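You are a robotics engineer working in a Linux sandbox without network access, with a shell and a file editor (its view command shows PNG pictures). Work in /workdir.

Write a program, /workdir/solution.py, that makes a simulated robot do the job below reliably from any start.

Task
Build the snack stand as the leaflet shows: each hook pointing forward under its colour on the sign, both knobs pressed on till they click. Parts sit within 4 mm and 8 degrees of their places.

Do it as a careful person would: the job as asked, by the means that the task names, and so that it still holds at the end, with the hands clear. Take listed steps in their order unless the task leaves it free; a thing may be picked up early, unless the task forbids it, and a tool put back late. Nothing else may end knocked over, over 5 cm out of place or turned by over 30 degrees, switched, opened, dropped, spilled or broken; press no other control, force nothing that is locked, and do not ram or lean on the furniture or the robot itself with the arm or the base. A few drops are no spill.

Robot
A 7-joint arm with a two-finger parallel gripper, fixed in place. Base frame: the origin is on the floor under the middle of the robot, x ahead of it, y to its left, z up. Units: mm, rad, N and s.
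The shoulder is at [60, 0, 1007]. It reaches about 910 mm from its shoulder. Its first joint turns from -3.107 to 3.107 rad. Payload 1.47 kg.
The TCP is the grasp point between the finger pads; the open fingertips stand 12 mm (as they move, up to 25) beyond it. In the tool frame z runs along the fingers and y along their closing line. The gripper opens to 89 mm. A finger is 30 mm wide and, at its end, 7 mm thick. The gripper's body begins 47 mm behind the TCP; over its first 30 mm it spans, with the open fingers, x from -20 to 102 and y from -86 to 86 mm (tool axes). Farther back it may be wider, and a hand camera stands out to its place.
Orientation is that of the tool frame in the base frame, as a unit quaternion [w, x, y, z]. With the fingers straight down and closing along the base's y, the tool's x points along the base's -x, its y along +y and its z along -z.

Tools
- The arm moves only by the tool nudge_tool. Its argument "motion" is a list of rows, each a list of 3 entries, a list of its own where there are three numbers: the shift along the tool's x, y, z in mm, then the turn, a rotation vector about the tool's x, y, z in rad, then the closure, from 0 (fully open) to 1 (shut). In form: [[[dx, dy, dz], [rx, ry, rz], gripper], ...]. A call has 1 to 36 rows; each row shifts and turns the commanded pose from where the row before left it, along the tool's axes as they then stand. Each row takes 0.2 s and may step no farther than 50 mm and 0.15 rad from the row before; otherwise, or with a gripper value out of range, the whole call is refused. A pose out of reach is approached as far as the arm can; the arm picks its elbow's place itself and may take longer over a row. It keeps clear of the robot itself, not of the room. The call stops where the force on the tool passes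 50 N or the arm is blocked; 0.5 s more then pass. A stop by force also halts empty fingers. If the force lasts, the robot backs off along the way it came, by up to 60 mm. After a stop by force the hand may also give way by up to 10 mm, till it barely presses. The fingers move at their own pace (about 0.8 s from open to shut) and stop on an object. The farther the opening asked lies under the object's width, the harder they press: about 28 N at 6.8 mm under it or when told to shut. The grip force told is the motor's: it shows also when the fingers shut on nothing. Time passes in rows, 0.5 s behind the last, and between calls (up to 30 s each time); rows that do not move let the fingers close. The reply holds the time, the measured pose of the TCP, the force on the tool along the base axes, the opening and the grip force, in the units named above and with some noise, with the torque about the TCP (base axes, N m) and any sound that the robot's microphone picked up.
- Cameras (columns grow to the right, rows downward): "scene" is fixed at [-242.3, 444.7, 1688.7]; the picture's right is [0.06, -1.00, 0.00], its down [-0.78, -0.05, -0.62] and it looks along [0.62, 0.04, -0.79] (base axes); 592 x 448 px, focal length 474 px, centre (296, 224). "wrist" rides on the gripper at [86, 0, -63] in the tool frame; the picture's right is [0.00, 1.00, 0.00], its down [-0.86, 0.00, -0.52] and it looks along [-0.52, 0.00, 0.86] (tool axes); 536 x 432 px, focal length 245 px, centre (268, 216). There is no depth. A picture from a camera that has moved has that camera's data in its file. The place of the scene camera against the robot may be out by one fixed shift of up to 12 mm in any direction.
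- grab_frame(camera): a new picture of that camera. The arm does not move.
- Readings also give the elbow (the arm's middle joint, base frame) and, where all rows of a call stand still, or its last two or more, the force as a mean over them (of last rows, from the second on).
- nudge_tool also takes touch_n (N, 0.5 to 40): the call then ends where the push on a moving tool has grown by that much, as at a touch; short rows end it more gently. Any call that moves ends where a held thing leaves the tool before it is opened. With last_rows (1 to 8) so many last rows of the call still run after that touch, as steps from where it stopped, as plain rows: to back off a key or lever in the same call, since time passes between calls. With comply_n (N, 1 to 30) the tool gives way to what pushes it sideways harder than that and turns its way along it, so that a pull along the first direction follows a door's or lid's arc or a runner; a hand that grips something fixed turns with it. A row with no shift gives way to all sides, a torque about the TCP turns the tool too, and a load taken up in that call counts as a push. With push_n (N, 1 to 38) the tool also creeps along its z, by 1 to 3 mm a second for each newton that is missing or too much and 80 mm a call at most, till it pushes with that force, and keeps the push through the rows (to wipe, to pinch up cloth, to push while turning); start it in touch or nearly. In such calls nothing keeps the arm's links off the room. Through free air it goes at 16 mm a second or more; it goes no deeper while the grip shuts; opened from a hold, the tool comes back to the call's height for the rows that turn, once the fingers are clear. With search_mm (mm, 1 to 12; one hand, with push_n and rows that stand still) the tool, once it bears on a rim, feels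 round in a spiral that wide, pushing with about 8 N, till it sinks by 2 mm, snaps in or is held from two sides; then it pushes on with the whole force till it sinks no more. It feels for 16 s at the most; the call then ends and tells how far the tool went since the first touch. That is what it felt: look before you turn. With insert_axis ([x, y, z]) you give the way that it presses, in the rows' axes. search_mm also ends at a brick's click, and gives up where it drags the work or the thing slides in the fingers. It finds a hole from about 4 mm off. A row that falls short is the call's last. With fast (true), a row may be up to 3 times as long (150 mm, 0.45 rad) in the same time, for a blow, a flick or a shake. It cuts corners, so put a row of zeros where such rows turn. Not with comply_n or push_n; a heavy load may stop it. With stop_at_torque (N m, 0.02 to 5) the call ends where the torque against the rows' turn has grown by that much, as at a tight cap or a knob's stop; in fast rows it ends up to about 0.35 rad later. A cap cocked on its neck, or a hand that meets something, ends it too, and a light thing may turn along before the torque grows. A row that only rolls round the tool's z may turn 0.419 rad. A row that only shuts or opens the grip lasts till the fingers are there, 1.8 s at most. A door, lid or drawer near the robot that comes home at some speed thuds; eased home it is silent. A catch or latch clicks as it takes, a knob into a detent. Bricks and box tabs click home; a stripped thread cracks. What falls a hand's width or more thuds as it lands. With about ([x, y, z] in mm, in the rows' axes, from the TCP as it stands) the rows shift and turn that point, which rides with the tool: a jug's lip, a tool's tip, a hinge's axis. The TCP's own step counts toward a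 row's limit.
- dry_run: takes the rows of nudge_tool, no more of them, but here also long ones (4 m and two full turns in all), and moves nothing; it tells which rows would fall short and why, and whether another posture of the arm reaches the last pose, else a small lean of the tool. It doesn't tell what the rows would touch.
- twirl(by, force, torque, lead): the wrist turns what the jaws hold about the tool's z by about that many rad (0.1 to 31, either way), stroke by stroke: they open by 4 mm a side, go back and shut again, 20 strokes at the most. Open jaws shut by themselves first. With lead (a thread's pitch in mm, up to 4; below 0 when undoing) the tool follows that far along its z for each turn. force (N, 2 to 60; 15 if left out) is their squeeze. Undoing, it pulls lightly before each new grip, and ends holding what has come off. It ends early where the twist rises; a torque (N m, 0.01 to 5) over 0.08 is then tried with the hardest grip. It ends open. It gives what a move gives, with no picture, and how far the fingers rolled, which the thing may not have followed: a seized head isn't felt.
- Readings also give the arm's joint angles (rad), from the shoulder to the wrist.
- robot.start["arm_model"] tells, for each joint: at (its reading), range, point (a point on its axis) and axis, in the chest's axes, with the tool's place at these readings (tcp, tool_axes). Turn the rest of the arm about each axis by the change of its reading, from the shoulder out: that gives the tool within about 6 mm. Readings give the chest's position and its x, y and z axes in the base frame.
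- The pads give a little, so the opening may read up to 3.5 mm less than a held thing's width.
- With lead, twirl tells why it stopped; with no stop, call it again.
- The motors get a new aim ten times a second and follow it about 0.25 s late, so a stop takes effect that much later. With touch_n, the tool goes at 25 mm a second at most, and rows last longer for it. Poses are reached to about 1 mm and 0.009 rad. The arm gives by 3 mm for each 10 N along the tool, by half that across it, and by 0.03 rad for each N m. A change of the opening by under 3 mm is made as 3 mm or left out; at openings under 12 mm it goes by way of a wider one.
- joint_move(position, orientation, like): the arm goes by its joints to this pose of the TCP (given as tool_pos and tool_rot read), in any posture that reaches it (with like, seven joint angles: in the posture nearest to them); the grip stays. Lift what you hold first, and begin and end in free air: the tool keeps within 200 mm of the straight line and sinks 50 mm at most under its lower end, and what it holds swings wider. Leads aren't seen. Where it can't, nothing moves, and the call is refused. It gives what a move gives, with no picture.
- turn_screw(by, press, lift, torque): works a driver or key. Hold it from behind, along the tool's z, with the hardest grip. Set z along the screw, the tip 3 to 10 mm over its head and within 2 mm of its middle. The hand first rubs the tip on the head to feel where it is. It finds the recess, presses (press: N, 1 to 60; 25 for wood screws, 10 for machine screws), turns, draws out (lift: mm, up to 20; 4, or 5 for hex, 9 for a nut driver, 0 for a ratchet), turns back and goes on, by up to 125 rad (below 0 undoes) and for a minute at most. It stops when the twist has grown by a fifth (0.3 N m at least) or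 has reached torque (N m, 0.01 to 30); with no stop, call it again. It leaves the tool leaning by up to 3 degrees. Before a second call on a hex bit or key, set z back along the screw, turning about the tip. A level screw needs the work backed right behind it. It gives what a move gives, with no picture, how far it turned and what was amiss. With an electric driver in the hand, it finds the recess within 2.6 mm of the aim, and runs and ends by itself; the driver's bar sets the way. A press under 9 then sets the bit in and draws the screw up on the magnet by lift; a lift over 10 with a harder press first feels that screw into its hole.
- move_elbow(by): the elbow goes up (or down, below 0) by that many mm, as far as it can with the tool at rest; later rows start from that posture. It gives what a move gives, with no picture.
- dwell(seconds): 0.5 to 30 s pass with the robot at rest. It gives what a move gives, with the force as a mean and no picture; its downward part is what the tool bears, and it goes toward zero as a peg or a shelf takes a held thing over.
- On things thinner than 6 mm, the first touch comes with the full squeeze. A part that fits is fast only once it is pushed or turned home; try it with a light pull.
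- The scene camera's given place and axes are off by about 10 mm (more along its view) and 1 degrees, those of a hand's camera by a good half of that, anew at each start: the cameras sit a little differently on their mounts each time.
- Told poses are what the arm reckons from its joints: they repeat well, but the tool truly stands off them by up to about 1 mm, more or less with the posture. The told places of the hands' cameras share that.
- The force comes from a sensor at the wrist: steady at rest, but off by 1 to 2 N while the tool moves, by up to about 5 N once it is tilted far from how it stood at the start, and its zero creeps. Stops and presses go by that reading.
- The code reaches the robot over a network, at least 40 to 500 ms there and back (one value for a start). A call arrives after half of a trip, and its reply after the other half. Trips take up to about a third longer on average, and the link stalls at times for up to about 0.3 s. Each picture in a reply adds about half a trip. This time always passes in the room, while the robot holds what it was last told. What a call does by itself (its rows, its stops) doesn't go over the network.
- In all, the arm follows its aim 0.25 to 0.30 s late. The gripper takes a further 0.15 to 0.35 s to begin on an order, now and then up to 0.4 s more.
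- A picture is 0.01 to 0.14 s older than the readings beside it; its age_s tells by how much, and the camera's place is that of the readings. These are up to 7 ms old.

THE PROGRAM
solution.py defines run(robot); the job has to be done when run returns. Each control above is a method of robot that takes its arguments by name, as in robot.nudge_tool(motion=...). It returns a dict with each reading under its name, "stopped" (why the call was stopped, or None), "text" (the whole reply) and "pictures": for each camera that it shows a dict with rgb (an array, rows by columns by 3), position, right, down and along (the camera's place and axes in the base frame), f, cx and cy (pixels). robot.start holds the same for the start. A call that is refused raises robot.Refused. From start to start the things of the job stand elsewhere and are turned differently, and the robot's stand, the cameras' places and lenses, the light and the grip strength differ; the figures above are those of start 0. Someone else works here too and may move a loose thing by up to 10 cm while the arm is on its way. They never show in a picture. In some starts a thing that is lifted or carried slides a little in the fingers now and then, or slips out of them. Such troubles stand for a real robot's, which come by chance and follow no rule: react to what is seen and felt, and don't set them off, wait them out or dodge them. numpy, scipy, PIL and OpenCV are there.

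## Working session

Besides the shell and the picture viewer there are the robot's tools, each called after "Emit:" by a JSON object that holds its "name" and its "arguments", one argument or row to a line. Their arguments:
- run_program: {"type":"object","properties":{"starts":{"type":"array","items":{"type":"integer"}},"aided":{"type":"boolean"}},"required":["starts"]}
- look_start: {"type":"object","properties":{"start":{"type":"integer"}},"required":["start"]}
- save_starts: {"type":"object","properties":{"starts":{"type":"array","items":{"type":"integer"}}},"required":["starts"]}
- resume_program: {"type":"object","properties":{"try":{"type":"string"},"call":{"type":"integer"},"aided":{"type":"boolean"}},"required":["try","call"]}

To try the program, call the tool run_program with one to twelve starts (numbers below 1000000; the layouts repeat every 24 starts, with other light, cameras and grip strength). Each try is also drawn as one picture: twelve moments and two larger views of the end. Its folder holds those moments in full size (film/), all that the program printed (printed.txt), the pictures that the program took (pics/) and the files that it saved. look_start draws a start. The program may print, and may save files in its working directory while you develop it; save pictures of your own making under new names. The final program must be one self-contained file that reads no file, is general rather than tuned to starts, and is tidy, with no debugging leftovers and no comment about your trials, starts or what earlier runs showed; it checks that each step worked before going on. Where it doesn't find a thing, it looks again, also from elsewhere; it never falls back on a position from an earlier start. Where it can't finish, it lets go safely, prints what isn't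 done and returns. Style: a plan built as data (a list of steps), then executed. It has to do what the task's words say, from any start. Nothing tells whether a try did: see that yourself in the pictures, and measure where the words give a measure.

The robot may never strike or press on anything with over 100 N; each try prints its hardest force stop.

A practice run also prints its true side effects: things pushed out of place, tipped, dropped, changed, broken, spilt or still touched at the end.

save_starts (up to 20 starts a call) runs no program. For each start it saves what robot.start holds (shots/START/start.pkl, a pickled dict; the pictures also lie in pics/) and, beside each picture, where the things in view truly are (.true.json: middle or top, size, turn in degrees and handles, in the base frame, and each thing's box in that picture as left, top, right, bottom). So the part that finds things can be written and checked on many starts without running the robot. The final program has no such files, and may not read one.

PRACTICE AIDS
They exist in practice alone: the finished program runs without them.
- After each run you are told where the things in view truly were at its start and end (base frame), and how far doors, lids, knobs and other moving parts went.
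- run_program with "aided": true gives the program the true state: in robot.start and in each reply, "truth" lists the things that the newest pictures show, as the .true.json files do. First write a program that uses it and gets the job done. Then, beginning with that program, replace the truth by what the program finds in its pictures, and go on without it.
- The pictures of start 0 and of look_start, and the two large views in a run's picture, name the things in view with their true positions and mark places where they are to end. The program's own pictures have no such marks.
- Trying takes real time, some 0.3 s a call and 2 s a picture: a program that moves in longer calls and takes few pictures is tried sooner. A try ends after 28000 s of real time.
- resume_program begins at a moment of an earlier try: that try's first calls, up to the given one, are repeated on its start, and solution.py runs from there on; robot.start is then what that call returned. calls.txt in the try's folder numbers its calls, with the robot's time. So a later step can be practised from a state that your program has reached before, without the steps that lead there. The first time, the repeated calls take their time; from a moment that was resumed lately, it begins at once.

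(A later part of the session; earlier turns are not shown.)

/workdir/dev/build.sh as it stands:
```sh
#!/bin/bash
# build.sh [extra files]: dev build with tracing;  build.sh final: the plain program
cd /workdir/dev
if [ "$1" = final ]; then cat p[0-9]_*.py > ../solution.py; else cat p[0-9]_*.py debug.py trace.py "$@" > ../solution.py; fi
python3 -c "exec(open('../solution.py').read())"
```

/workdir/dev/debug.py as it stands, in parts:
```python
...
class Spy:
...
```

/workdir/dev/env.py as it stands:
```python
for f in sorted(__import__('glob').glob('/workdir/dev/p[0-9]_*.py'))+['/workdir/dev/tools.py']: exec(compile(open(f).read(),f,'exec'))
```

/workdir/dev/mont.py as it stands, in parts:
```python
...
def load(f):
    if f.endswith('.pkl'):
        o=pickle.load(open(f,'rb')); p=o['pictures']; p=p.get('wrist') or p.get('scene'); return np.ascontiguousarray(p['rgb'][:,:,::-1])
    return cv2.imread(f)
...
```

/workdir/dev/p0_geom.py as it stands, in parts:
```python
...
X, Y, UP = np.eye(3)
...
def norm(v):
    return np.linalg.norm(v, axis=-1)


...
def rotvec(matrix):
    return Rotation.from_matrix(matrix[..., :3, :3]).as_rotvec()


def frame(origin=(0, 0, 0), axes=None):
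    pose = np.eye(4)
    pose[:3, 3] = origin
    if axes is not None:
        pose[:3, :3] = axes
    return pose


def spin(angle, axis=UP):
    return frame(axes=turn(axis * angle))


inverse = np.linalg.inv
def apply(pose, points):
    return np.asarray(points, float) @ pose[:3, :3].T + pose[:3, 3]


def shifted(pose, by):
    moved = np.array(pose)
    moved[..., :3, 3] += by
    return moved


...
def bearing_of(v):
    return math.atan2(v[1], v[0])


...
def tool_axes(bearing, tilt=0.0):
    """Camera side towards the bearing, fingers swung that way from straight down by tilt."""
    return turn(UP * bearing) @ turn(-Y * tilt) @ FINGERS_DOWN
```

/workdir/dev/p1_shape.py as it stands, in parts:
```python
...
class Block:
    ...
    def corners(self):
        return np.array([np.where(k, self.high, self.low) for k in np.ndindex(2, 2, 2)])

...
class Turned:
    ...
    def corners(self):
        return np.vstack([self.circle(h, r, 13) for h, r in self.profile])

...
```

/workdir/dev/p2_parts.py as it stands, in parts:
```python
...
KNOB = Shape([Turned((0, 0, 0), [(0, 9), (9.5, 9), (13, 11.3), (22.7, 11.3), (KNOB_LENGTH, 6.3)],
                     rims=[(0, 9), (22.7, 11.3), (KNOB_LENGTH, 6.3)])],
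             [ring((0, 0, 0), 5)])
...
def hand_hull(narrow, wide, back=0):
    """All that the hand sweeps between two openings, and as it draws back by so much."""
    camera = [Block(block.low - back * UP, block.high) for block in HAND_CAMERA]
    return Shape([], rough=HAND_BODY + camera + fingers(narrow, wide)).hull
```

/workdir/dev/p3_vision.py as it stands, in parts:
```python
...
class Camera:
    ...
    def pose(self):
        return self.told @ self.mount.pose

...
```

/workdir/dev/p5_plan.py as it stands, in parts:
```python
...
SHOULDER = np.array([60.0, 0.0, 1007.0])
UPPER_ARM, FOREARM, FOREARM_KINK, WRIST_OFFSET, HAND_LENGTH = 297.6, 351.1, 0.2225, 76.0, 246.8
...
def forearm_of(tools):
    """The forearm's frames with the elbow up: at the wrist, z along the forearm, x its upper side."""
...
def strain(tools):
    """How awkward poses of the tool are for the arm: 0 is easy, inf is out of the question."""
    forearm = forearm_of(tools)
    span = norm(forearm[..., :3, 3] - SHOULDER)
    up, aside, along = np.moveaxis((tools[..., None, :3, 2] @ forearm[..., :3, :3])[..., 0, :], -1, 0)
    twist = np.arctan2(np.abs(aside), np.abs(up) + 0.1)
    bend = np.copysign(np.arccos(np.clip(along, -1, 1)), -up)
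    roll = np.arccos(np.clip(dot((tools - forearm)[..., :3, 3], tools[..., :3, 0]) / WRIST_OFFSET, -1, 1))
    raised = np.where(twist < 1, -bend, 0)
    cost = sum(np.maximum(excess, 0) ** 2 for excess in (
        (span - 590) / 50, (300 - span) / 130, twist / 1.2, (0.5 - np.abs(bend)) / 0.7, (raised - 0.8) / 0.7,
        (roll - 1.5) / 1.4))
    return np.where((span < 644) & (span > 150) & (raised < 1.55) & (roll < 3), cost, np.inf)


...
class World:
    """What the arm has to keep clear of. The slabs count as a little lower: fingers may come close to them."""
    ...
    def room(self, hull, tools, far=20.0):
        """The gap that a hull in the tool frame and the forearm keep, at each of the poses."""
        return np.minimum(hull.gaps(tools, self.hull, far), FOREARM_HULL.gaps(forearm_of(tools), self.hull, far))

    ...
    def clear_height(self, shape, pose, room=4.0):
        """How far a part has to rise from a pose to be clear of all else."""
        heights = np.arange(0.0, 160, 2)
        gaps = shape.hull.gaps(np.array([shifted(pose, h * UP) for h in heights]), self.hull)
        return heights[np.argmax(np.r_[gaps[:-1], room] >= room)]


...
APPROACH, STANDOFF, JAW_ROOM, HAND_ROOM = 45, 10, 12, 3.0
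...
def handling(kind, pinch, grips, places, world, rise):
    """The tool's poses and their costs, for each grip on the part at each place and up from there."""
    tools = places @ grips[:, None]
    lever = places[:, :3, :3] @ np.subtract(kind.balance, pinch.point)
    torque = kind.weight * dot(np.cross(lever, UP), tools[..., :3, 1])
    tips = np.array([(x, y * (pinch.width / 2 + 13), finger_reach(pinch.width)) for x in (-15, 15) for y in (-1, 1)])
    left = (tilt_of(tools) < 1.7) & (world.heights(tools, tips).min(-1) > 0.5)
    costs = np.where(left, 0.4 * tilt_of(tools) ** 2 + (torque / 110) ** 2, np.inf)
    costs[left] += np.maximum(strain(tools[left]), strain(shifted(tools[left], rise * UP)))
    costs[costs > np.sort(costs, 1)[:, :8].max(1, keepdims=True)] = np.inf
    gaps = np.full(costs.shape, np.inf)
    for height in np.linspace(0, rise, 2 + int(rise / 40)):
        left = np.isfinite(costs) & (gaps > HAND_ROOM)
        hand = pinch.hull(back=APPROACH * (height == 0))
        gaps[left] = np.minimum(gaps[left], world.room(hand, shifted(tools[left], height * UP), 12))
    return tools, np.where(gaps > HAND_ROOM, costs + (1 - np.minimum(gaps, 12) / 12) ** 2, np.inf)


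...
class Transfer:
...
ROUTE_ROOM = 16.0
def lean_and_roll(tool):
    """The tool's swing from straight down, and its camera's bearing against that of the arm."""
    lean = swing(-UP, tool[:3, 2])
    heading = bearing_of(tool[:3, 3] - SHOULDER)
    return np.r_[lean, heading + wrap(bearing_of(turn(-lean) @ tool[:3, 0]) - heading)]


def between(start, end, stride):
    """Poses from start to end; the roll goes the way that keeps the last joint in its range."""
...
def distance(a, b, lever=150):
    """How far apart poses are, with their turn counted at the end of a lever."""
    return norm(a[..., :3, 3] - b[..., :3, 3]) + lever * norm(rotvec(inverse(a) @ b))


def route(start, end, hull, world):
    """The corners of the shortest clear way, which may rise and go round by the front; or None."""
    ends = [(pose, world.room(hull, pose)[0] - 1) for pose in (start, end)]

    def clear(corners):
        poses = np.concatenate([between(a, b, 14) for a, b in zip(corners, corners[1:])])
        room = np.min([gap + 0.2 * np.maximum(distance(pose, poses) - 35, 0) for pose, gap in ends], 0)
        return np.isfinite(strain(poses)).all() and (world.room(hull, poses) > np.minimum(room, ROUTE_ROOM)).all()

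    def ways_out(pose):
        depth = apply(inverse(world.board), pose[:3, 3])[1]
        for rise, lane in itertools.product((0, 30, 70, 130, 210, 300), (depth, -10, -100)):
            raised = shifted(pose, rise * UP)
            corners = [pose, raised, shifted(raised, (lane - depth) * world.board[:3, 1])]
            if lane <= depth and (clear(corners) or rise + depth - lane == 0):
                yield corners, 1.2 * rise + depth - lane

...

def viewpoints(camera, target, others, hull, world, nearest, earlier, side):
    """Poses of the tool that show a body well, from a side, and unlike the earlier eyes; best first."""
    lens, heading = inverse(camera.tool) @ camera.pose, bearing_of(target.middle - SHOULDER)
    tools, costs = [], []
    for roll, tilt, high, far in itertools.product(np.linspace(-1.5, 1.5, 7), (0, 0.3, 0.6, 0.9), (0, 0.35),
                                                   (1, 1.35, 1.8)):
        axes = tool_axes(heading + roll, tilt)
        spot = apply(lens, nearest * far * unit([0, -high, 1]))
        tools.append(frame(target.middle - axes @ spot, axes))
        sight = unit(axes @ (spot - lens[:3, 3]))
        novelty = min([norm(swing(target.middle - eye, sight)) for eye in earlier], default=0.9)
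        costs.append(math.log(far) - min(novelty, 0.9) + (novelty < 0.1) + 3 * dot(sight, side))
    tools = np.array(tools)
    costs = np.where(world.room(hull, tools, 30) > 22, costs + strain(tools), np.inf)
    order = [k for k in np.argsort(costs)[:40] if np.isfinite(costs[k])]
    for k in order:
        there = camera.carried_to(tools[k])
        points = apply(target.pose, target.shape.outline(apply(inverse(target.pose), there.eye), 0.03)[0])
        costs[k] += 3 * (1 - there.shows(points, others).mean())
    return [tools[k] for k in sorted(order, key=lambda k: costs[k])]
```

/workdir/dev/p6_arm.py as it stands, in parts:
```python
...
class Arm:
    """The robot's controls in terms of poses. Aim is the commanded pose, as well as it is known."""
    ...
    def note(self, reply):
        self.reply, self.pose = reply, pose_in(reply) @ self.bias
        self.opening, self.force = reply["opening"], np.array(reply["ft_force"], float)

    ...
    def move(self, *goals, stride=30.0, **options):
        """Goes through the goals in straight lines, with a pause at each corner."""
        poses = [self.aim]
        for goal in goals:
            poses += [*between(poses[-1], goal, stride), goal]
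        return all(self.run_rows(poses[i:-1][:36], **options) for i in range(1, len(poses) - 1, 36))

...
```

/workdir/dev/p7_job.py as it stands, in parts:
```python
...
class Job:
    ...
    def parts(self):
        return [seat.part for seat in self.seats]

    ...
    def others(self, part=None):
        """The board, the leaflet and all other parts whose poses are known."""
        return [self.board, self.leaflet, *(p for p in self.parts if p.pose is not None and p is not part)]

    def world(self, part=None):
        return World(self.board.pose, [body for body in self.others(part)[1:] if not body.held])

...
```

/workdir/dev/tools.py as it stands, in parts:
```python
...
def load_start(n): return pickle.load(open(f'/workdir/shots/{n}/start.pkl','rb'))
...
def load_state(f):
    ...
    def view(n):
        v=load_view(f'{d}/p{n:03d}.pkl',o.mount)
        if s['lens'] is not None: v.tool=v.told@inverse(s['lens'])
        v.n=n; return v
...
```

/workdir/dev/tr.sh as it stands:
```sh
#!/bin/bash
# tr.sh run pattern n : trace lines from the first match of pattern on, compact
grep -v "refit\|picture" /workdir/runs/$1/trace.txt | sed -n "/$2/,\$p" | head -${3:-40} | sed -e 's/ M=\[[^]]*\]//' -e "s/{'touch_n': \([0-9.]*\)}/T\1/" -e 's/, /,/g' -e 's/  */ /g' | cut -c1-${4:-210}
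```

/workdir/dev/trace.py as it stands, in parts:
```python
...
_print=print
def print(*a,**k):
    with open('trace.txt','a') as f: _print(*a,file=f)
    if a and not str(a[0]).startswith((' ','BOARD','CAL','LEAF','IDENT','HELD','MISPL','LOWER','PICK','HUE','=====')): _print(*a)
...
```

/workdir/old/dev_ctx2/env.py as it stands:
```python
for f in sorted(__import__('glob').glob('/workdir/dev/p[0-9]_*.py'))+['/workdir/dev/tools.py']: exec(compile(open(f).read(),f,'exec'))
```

View /workdir/runs/011_start0/film.png

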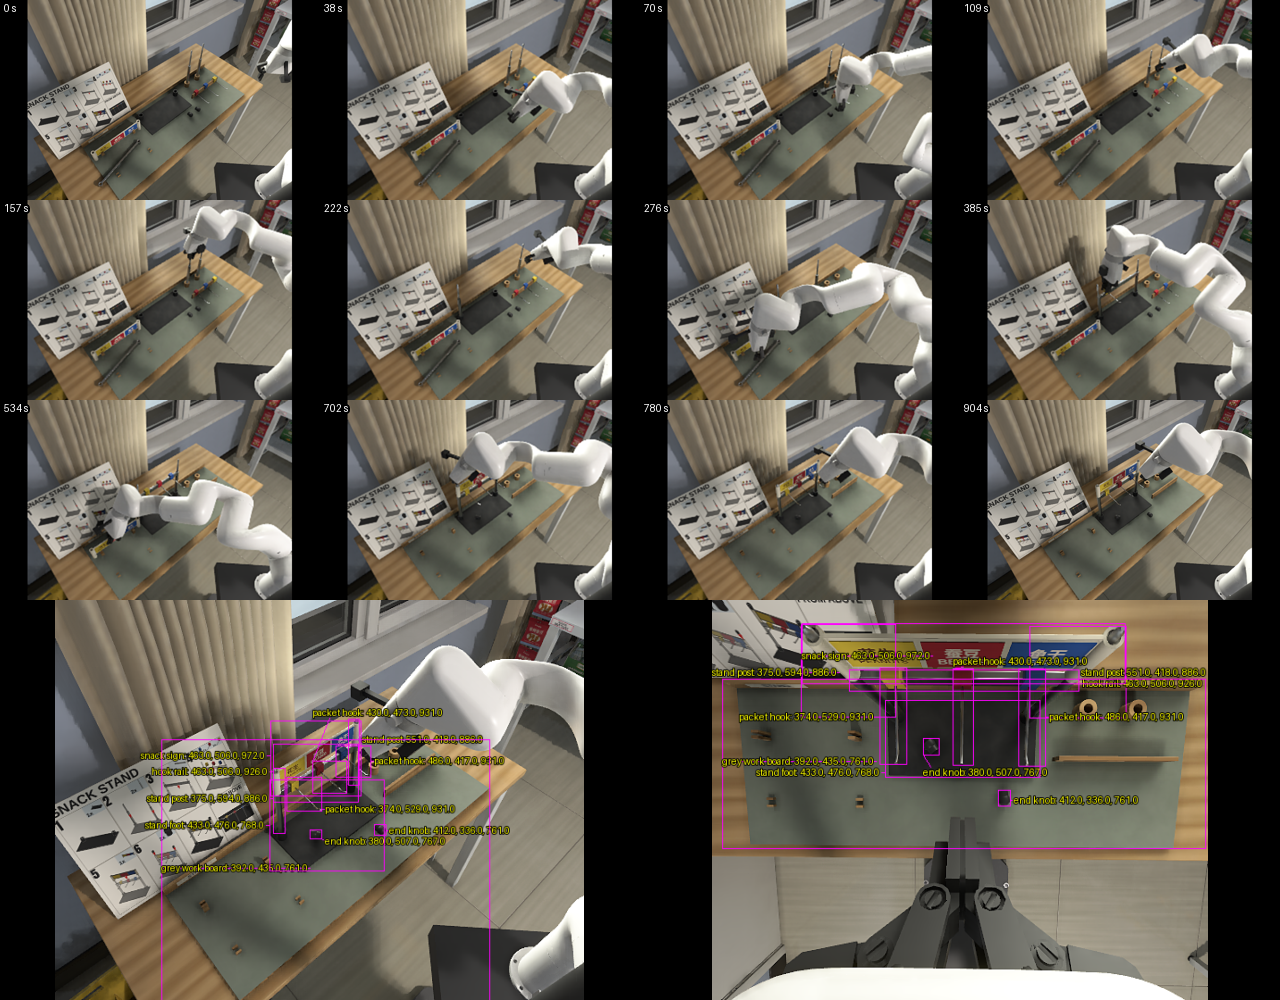

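```bash
cd /workdir; dev/tr.sh 011_start0 "install left post" 22; ls runs/011_start2/s* | tail -3; python3 - <<'E'
import pickle
s=pickle.load(open('/workdir/shots/0/start.pkl','rb'))
print([j['range'] for j in s['arm_model']['joints']] if 'joints' in s['arm_model'] else s['arm_model'])
E
cat > /tmp/t2.py <<'E'
exec(open('/workdir/dev/env.py').read())
S=load_state('/workdir/runs/011_start2/s290_held.pkl')
k=S.parts[7]; v=S.view(290)
W=World(S.board.pose,[b for b in S.others(k)[1:]])
goal=S.board.pose@frame((-125,100,257.5))@spin(1.702)
rise=W.clear_height(KNOB,goal); print(rise)
end=shifted(goal,(rise+10)*UP)@inverse(k.pose); hull=hand_hull(22,22)+k.hull
print(W.room(hull,v.tool),W.room(hull,end),strain(end),lean_and_roll(end),lean_and_roll(v.tool))
print(route(v.tool,end,hull,W))
for r in (0,30,70,130,210,300,350): print(r,W.room(hull,shifted(v.tool,r*UP)),strain(shifted(v.tool,r*UP)),W.room(hull,shifted(end,r*UP)),strain(shifted(end,r*UP)))
P=between(shifted(v.tool,300*UP),shifted(end,30*UP),14); print(W.room(hull,P),strain(P))
E
OMP_NUM_THREADS=1 python3 /tmp/t2.py
```

```text
===== install left post cpu 18
 #44 nudge11 t=106.2 p=[637.6,350.3,1025.1] F=[0.4,0.0,-0.4] o=88.7/0.0 q=[1.1,0.6,-0.8,1.3,0.5,1.1,-0.3] ez=1230
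 #46 nudge5 t=108.5 p=[532.1,285.5,1004.9] F=[0.5,-0.7,-0.8] o=88.7/0.0 q=[1.6,-0.2,-1.0,2.3,-0.3,0.4,0.2] ez=1301
IDENT post True [230.4,109.3,-0.0] [1,-1,-6] [0.17,0.62] | est-true [0.6,-1.7,0.3] true [230.0,111.0,131.0] yaw -45.0 tilt 0
PICK post cost 0.1 (0,0,228) spot [0.0,0.0,8.0] tilt 0.26 -> 0.26 goal [-125.0,100.0,5.5] [0,0,-1309]
 #48 nudge1 t=111.5 p=[532.5,285.3,1004.9] F=[0.5,-0.6,-1.0] o=35.6/0.0 q=[1.6,-0.2,-1.0,2.3,-0.3,0.4,0.2] ez=1301
 #49 nudge4 t=113.1 p=[620.8,341.5,1027.8] F=[0.3,-0.7,-0.1] o=35.6/0.1 q=[1.2,0.6,-0.9,1.4,0.5,1.2,-0.2] ez=1234
 #51 nudge4 t=115.3 p=[531.4,285.0,1005.3] F=[0.0,-1.2,-1.1] o=35.6/0.0 q=[1.6,-0.2,-1.1,2.3,-0.4,0.4,0.3] ez=1299
 #53 nudge12 t=119.0 p=[634.1,272.1,1034.1] F=[-0.2,-0.2,-0.6] o=35.6/0.0 q=[2.8,-0.8,-2.0,1.3,-0.5,1.3,-0.9] ez=1206
IDENT post True [230.9,109.4,-0.3] [-2,0,9] [0.61,0.18] | est-true [1.3,-1.3,0.0] true [230.0,111.0,131.0] yaw -45.0 tilt 0
 #55 nudge13 t=122.8 p=[621.5,342.4,1028.3] F=[0.1,-0.1,-0.2] o=35.6/0.1 q=[3.0,-0.7,-2.1,1.4,-0.7,1.2,0.4] ez=1223
 #56 nudge1 t=123.7 p=[622.5,340.9,1027.5] F=[0.2,-0.3,-0.1] o=35.6/0.0 q=[3.0,-0.7,-2.1,1.4,-0.7,1.2,0.4] ez=1223
 #57 nudge12 T4 t=126.9 p=[632.5,347.1,984.2] F=[0.3,-0.4,0.0] o=35.6/0.1 q=[3.0,-0.7,-2.1,1.4,-0.7,1.1,0.4] ez=1208
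 #58 nudge1 t=128.4 p=[632.4,347.4,984.4] F=[0.1,0.1,0.0] o=7.9/27.7 q=[3.0,-0.7,-2.1,1.4,-0.7,1.1,0.4] ez=1208
 #59 nudge10 T12 t=131.2 p=[632.4,347.7,1030.4] F=[0.2,-0.3,-1.1] o=7.9/27.4 q=[3.0,-0.7,-2.1,1.3,-0.7,1.3,0.4] ez=1212
 #60 nudge16 t=134.3 p=[439.9,483.5,1045.9] F=[0.6,-0.1,-1.2] o=7.9/27.7 q=[3.1,-0.9,-1.6,1.5,-1.0,1.4,0.6] ez=1199 out of reach,approached as far as the arm can: row 12 (row 12: joint 1 at its end (1 is at the
 #61 nudge5 t=135.3 p=[438.2,485.0,1046.5] F=[0.3,-0.2,-1.0] o=7.9/28.2 q=[3.1,-0.9,-1.6,1.5,-1.0,1.4,0.6] ez=1200 out of reach,approached as far as the arm can: row 1 (row 1: joint 1 at its end (1 is at the sh
 #62 nudge5 t=136.4 p=[436.0,485.8,1045.9] F=[0.1,-0.3,-1.3] o=7.9/27.9 q=[3.1,-0.9,-1.6,1.5,-1.0,1.4,0.6] ez=1200 out of reach,approached as far as the arm can: row 1 (row 1: joint 1 at its end (1 is at the sh
 #63 nudge5 t=137.3 p=[436.3,486.8,1046.5] F=[0.4,-0.3,-1.3] o=7.9/27.9 q=[3.1,-0.9,-1.6,1.5,-1.0,1.4,0.6] ez=1200 out of reach,approached as far as the arm can: row 1 (row 1: joint 1 at its end (1 is at the sh
 #64 nudge5 t=138.3 p=[436.2,486.8,1046.5] F=[0.5,-0.4,-1.3] o=7.9/27.7 q=[3.1,-0.9,-1.6,1.5,-1.0,1.4,0.6] ez=1200 out of reach,approached as far as the arm can: row 1 (row 1: joint 1 at its end (1 is at the sh
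 #65 nudge5 t=139.3 p=[436.1,487.6,1047.1] F=[0.4,-0.3,-1.2] o=7.9/27.9 q=[3.1,-0.9,-1.6,1.5,-1.0,1.4,0.6] ez=1200 out of reach,approached as far as the arm can: row 1 (row 1: joint 1 at its end (1 is at the sh
fit the left post: no clear way for the arm
runs/011_start2/s290_held.pkl
runs/011_start2/s292_held.pkl
runs/011_start2/solution.py
{'at': [1.12102, -0.47368, -0.94719, 2.15391, -0.39497, 1.29957, -2.79933], 'range': [[-3.05433, 3.05433], [-2.02458, 2.05949], [-3.05433, 3.05433], [-0.05236, 3.15905], [-3.05433, 3.05433], [-1.65806, 3.10669], [-3.05433, 3.05433]], 'point': [[60.0, 0.0, 0.0], [60.0, 0.0, 0.0], [1.9, -120.4, 260.7], [52.1, -114.3, 274.7], [391.1, -25.6, 252.0], [391.1, -25.6, 252.0], [462.8, -0.2, 155.0]], 'axis': [[0.0, 0.0, 1.0], [-0.9006, 0.4347, 0.0], [-0.1983, -0.4108, 0.8899], [-0.2119, 0.9044, 0.3703], [0.908, 0.3223, -0.2676], [-0.3346, 0.9424, -0.0004], [0.0005, -0.0003, -1.0]], 'slides': [False, False, False, False, False, False, False], 'tcp': [462.9, -0.2, 5.2], 'tool_axes': [[-1.0, 0.001, -0.0005], [0.001, 1.0, -0.0003], [0.0005, -0.0003, -1.0]]}
16.0
[16.4] [14.62] 1.1270001593046359e-05 [-0.01  0.14  0.    0.13] [ 0.03  0.15 -0.   -0.27]
None
0 [16.4] 0.13472608307408235 [14.62] 1.1270001593046359e-05
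30 [17.37] 0.09963918989898608 [20.] 1.1287825135682036e-05
70 [9.73] 0.04380574720427389 [20.] 1.1599970375256189e-05
130 [20.] 2.4278704737855587e-05 [20.] 0.3800341078439733
210 [20.] 2.0964670872235946e-05 [20.] inf
300 [20.] 2.0385126181995895e-05 [20.] inf
350 [20.] 2.1072143693734216e-05 [20.] inf
[20. 20. 20. 20. 20. 20. 20. 20. 20. 20. 20. 20. 20. 20. 20. 20. 20.] [0. 0. 0. 0. 0. 0. 0. 0. 0. 0. 0. 0. 0. 0. 0. 0. 0.]
```

```bash
cd /workdir; sed -n '44,48p' runs/011_start0/calls.txt | cut -c1-150; cat > /tmp/e.py <<'E'
def run(robot):
    r=Spy(robot); arm=Arm(r); arm.closure=0.0
    def show(t): _print(t,np.round(arm.reply['joint angles'],2),arm.reply['elbow'],arm.reply['tool_pos'],arm.reply['time_s'],arm.reply['text'].split('\n')[-1][:150])
    show('start')
    P=arm.pose
    arm.note(r.move_elbow(by=60)); show('elbow')
    arm.note(r.move_elbow(by=60)); show('elbow')
    def straight():
        for _ in range(5):
            q=np.array(arm.reply['joint angles'])
            if abs(q[2])<0.15: break
            x,y,z,w=Rotation.from_matrix(arm.pose[:3,:3]).as_quat()
            arm.note(r.joint_move(position=arm.pose[:3,3].tolist(),orientation=[w,x,y,z],like=(q+np.clip(q[2],-.5,.5)*np.array([1,0,-1,0,0,0,0])).tolist())); show('jm')
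        arm.aim=arm.pose
    straight()
    for g in ([634,272,1060],[350,390,1100],[250,640,1100],[520,150,1050],[450,280,950]):
        arm.move(frame(g,tool_axes(bearing_of(np.array(g)-SHOULDER)+.4,0.1))); show('moved')
        if g[0] in (634,250): arm.note(r.move_elbow(by=60)); show('elbow'); arm.aim=arm.pose
        straight()
E
dev/build.sh /tmp/e.py
```

```text
44 106.2 s nudge_tool
45 106.4 s grab_frame
46 108.5 s nudge_tool
47 108.7 s grab_frame
48 111.5 s nudge_tool
```

Emit:
{"name": "resume_program", "arguments": {
  "try": "011_start0",
  "call": 46
}}

```text
start 0: the program crashed; ended at 124 s after 8 calls; force stops 0; side effects: none; picture: runs/012_start0/film.png
truly, at the start (base frame, mm): stand post middle [633.0, 350.0, 880.0], turned -45.0 degrees; stand post middle [696.0, 287.0, 880.0], turned -45.0 degrees; packet hook middle [636.0, 155.0, 778.0], turned -45.0 degrees; packet hook middle [523.0, 268.0, 778.0], turned -45.0 degrees; packet hook middle [579.0, 212.0, 778.0], turned -45.0 degrees; hook rail middle [127.0, 655.0, 760.0], turned 147.0 degrees; snack sign middle [226.0, 686.0, 784.0], turned -45.0 degrees; end knob middle [414.0, 334.0, 760.0], turned 53.0 degrees; end knob middle [453.0, 292.0, 760.0], turned 58.0 degrees
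truly, at the end (base frame, mm): stand post middle [633.0, 350.0, 880.0], turned -45.0 degrees; stand post middle [696.0, 287.0, 880.0], turned -45.0 degrees; packet hook middle [523.0, 268.0, 778.0], turned -45.0 degrees; hook rail middle [127.0, 655.0, 760.0], turned 147.0 degrees; snack sign middle [226.0, 686.0, 784.0], turned -45.0 degrees; end knob middle [414.0, 334.0, 760.0], turned 53.0 degrees; end knob middle [453.0, 292.0, 760.0], turned 58.0 degrees; stand leaflet middle [341.0, 866.0, 873.0], turned -45.0 degrees; stand foot middle [433.0, 476.0, 768.0], turned -45.0 degrees; grey work board middle [392.0, 435.0, 761.0], turned -45.0 degrees
truly, parts that move: left curtain slides from 0 (shut) to 806 (open) mm: 644.6 at the start, 644.6 to 644.6 on the way, 644.6 at the end
start [ 1.55 -0.16 -1.    2.27 -0.32  0.37  0.23] [103.9, -19.1, 1300.9] [531.9, 285.6, 1004.6] 108.5 chest axes: [[1.0, 0.0, 0.0], [0.0, 1.0, 0.0], [0.0, 0.0, 1.0]]
elbow [ 1.55 -0.16 -1.    2.27 -0.31  0.37  0.22] [103.9, -19.1, 1300.9] [532.3, 285.4, 1004.7] 109.6 chest axes: [[1.0, 0.0, 0.0], [0.0, 1.0, 0.0], [0.0, 0.0, 1.0]]
elbow [ 1.55 -0.16 -1.    2.27 -0.31  0.37  0.22] [103.9, -19.1, 1300.9] [532.3, 285.4, 1004.6] 110.6 chest axes: [[1.0, 0.0, 0.0], [0.0, 1.0, 0.0], [0.0, 0.0, 1.0]]
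jm [ 1.04 -0.1  -0.5   2.28 -0.11  0.35  0.07] [91.1, 2.9, 1303.1] [532.4, 285.4, 1003.9] 112.1 chest axes: [[1.0, 0.0, -0.0001], [0.0, 1.0, 0.0], [0.0001, 0.0, 1.0]]
jm [ 0.63 -0.09 -0.09  2.28 -0.01  0.35 -0.  ] [85.0, 12.1, 1303.1] [532.4, 284.9, 1003.8] 113.6 chest axes: [[1.0, 0.0, 0.0], [0.0, 1.0, 0.0], [0.0, 0.0, 1.0]]
moved [ 0.5   0.53 -0.12  1.08  0.1   1.45 -0.44] [232.0, 88.0, 1234.1] [634.0, 272.8, 1061.3] 116.3 chest axes: [[1.0, 0.0, 0.0], [0.0, 1.0, 0.0], [0.0, 0.0, 1.0]]
elbow [ 0.5   0.53 -0.12  1.08  0.1   1.45 -0.44] [232.0, 88.0, 1234.1] [634.1, 272.8, 1061.3] 117.4 chest axes: [[1.0, 0.0, 0.0], [0.0, 1.0, 0.0], [0.0, 0.0, 1.0]]
moved [ 0.77 -0.05  0.13  1.75  0.05  1.36 -0.43] [81.1, 30.0, 1302.1] [349.6, 388.7, 1098.8] 120.3 chest axes: [[1.0, 0.0, 0.0], [0.0, 1.0, 0.0], [0.0, 0.0, 1.0]]
Traceback (most recent call last):
  File "solution.py", line 1666, in run
    arm.move(frame(g,tool_axes(bearing_of(np.array(g)-SHOULDER)+.4,0.1))); show('moved')
    ~~~~~~~~^^^^^^^^^^^^^^^^^^^^^^^^^^^^^^^^^^^^^^^^^^^^^^^^^^^^^^^^^^^^^
  File "solution.py", line 1012, in move
    return all(self.run_rows(poses[i:-1][:36], **options) for i in range(1, len(poses) - 1, 36))
  File "solution.py", line 1012, in <genexpr>
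    return all(self.run_rows(poses[i:-1][:36], **options) for i in range(1, len(poses) - 1, 36))
               ~~~~~~~~~~~~~^^^^^^^^^^^^^^^^^^^^^^^^^^^^^
  File "solution.py", line 1004, in run_rows
    raise FellShort("the arm fell short")
<run_path>.FellShort: the arm fell short
```

```bash
cd /workdir/dev; python3 - <<'E'
s=open('p5_plan.py').read()
def sub(a,b,new):
    global s
    i=s.index(a); j=s.index(b,i)
    s=s[:i]+new+s[j:]
sub("def route(start","def viewpoints",'''def ways_out(pose, board):
    """Ways up and towards the board's front from a pose: their lengths and their corners."""
    depth = apply(inverse(board), pose[:3, 3])[1]
    for rise, ahead in itertools.product((0, 30, 70, 130, 210, 300), {max(depth + y, 0) for y in (-1e3, 10, 100, 170)}):
        for first in {rise, min(rise, 15) if ahead else rise}:
            shifts = [0 * UP, first * UP, first * UP - ahead * board[:3, 1], rise * UP - ahead * board[:3, 1]]
            yield 1.2 * rise + ahead + (first < rise), [shifted(pose, by) for by in shifts]


def route(start, end, hull, world):
    """The corners of the shortest clear way, which may rise and go round by the front; or None."""
    ends, known = [(pose, world.room(hull, pose)[0] - 1) for pose in (start, end)], {}

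    def room_along(a, b):
        """The least gap on a straight leg, where it is less than the ends of the route account for."""
        key = a.tobytes() + b.tobytes()
        if key not in known:
            poses = between(a, b, 14)
            due = np.min([gap + 0.2 * np.maximum(distance(pose, poses) - 35, 0) for pose, gap in ends], 0)
            easy = (np.isfinite(strain(poses)) | (distance(start, poses) < 60)).all()
            gaps = world.room(hull, poses) if easy else -np.inf * np.ones(len(poses))
            known[key] = gaps[gaps < due].min(initial=np.inf)
        return known[key]

    ways = []
    for (there, out), (again, back) in itertools.product(ways_out(start, world.board), ways_out(end, world.board)):
        a, b = out[-1], back[-1]
        length = there + again + norm(a[:3, 3] - b[:3, 3])
        ways.append((length, out, [a, b], back[::-1]))
        ways += [(length + 60, out, [a, frame(p[:3, 3], q[:3, :3]), b], back[::-1]) for p, q in ((a, b), (b, a))]
    ways.sort(key=lambda way: way[0])
    for room, (_, out, across, back) in itertools.product((ROUTE_ROOM, ROUTE_ROOM / 2), ways):
        if all(room_along(a, b) > room for part in (out, back, across) for a, b in itertools.pairwise(part)):
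            return [b for a, b in itertools.pairwise(out + across + back) if distance(a, b) > 0.01] or [end]
    return None


''')
s=s.replace("    costs[left] += np.maximum(strain(tools[left]), strain(shifted(tools[left], rise * UP)))",
"    costs[left] += np.max([strain(at) for at in (tools[left], tools[left] @ frame(-APPROACH * UP),\n                                                 shifted(tools[left], rise * UP))], 0)")
open('p5_plan.py','w').write(s)
E
cat >> /tmp/t2.py <<'E'
t=time.time(); R=route(v.tool,end,hull,W); print([rel(S.board.pose,p)[0] for p in R],time.time()-t)
t=time.time(); R=route(v.tool,shifted(end,500*UP),hull,W); print(R,time.time()-t)
def comp(tools):
    forearm = forearm_of(tools)
    span = norm(forearm[..., :3, 3] - SHOULDER)
    up, aside, along = np.moveaxis((tools[..., None, :3, 2] @ forearm[..., :3, :3])[..., 0, :], -1, 0)
    twist = np.arctan2(np.abs(aside), np.abs(up) + 0.1)
    bend = np.copysign(np.arccos(np.clip(along, -1, 1)), -up)
    print('span %.0f twist %.2f bend %.2f strain %.2f'%(span,twist,bend,strain(tools)),forearm[:3,3],tools[:3,3]-HAND_LENGTH*tools[:3,2])
T=S.view(46).tool; comp(T); comp(T@frame(45*UP))
# deviation of a null-space step
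m=load_start(0)['arm_model']
def fk(q):
    M=frame(m['tcp'],np.array(m['tool_axes']).T)
    for a,p,ax,qq in list(zip(m['at'],m['point'],m['axis'],q))[::-1]:
        M=frame(p)@spin(qq-a,np.array(ax))@frame(-np.array(p))@M
    return M
from scipy.optimize import least_squares
for q in ([1.55,-.16,-1,2.27,-.32,.37,.23],[1.1,.6,-.8,1.3,.5,1.1,-.3],[1.8,.5,-1.2,2.3,.9,.8,2.1],[.6,-1.1,-.5,2.5,-.6,1.3,.3],[1.4,.4,-.6,2.2,0,-.9,.1],[1.5,-1.6,-.5,2.4,-1.1,2,.8]):
    q=np.array(q); T=fk(q); like=q+np.clip(q[2],-.45,.45)*np.array([1,0,-1,0,0,0,0])
    def res(x):
        d=inverse(T)@fk(x); return np.r_[d[:3,3],300*rotvec(d),x-like]
    x=least_squares(res,q).x; d=inverse(T)@fk((x+q)/2); print(q,'->',x,'dev',norm(d[:3,3]).round(1),norm(rotvec(d)).round(3))
E
OMP_NUM_THREADS=1 python3 /tmp/t2.py | tail -10
```

```text
[[1.7, -98.3, 61.2], [1.7, -170.0, 61.2], [1.7, -170.0, 116.2], [-124.7, -10.0, 315.1], [-124.7, 101.7, 315.1]] 0.2253551483154297
None 0.11553001403808594
span 210 twist 1.32 bend -1.21 strain 1.69 [  7.05 -93.35 826.51] [   5.88 -149.65  877.56]
span 229 twist 1.07 bend -1.44 strain 1.09 [  43.42 -111.55  807.66] [  44.77 -165.4   861.28]
[ 1.55 -0.16 -1.    2.27 -0.32  0.37  0.23] -> [ 1.14 -0.11 -0.6   2.28 -0.14  0.35  0.1 ] dev 3.1 0.005
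[ 1.1  0.6 -0.8  1.3  0.5  1.1 -0.3] -> [ 0.86  0.51 -0.42  1.31  0.24  1.04 -0.17] dev 6.1 0.013
[ 1.8  0.5 -1.2  2.3  0.9  0.8  2.1] -> [ 1.55  0.31 -0.93  2.33  0.65  0.66  2.26] dev 6.8 0.019
[ 0.6 -1.1 -0.5  2.5 -0.6  1.3  0.3] -> [ 0.34 -1.   -0.38  2.52 -0.4   1.19  0.11] dev 2.2 0.003
[ 1.4  0.4 -0.6  2.2  0.  -0.9  0.1] -> [ 1.05  0.35 -0.17  2.2   0.07 -0.9  -0.11] dev 5.0 0.007
[ 1.5 -1.6 -0.5  2.4 -1.1  2.   0.8] -> [ 1.36 -1.53 -0.53  2.41 -1.04  1.87  0.74] dev 0.5 0.002
```

```bash
cd /workdir/dev; python3 - <<'E'
s=open('p5_plan.py').read()
s=s.replace('''    span = norm(forearm[..., :3, 3] - SHOULDER)
    up, aside''','''    wrist = forearm[..., :3, 3] - SHOULDER
    span, berth = norm(wrist), norm(np.maximum(wrist, [-np.inf, -np.inf, 0])) + 0.3 * np.minimum(wrist[..., 2], 0)
    up, aside''')
s=s.replace("(300 - span) / 130","(300 - berth) / 130").replace("(span > 150)","(berth > 150)")
open('p5_plan.py','w').write(s)
E
cat /tmp/t_plan.py
```

```text
exec(open('/workdir/dev/env.py').read())
import functools,operator
def hull_of(bs): return functools.reduce(operator.add,[b.hull for b in bs])
def setup(n,flip=0):
    B=true_board(n); T=truth_of(n)
    fixed=[Body(LEAFLET,B@LEAFLET_AT)]
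    parts=[(POSTS,Body(POST,B@frame(a))) for a in POSTS_KEPT]
    for t in T:
        if t['name']=='hook rail': parts.append((RAILS,Body(RAIL,frame([*t['centre'][:2],t['centre'][2]-11],turn(UP*math.radians(t['yaw']))))))
    parts+=[(HOOKS,Body(HOOK,B@frame(HOOKS_KEPT[k]))) for k in (2,0,1)]+[(SIGNS,Body(SIGN,B@frame(SIGN_KEPT)))]
    for t in T:
        if t['name']=='end knob':
            A=turn(UP*(math.radians(t['yaw'])+flip))@turn(Y*math.radians(t['tilt'])); parts.append((KNOBS,Body(KNOB,frame(np.array(t['centre'])+.3*UP-A[:,2]*14,A))))
    seats=[(x,STAND_Y,POST_SEAT) for x in SIDES]+[(0,STAND_Y,RAIL_SEAT)]+[(x,STAND_Y,HOOK_SEAT) for x in FIELDS]+[(0,STAND_Y,SIGN_SEAT)]+[(x,STAND_Y,KNOB_SEAT+3) for x in SIDES]
    return B,fixed,parts,seats
def desc(B,tool):
    t=inverse(B)@tool; lr=lean_and_roll(tool)
    return f"{t[:3,3].round().tolist()} tilt {tilt_of(tool):.2f} roll {lr[3]-bearing_of(B[:3,1]):.1f} s={strain(tool):.2f}"
if __name__=='__main__':
  for n in map(int,sys.argv[1:]):
    B,fixed,parts,seats=setup(n%100,math.pi*(n>=100)); print('START',n,len(parts),B[:3,3].round())
    for (kind,p),seat in zip(parts,seats):
        if kind in (POSTS,HOOKS) or (n>=100 and kind is not KNOBS): p.pose=B@frame(seat); continue
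        others=fixed+[q for _,q in parts if q is not p]; W=World(B,others); t0=time.time()
        tr=best_transfer(kind,p.pose,B@frame(seat)@kind.twins,W); t1=time.time()
        if tr.pinch is None: d,c=best_detour(kind,p.pose,B@frame(seat)@kind.twins,W,W); print('  ',kind.name,'NONE',rel(B,p.pose),'detour %.1f %.1f'%(d.cost,c),'t=%.1f'%(time.time()-t0)); p.pose=B@frame(seat); continue
        put=tr.goal@tr.grip
        r0,r1=W.clear_height(kind.shape,p.pose)+10,W.clear_height(kind.shape,tr.goal)+10
        hull=hand_hull(tr.pinch.width,tr.pinch.width)+kind.shape.hull.at(inverse(tr.grip))
        r=route(shifted(tr.take,r0*UP),shifted(put,r1*UP),hull,W)
        print(f"   {kind.name} c={tr.cost:.2f} {tr.pinch.point} spot {apply(inverse(tr.grip),tr.pinch.point).round()[[0,2]]} | {desc(B,tr.take)} | {desc(B,put)} rise {r0},{r1} route {None if r is None else len(r)} t={t1-t0:.1f},{time.time()-t1:.1f}")
        p.pose=B@frame(seat)
```

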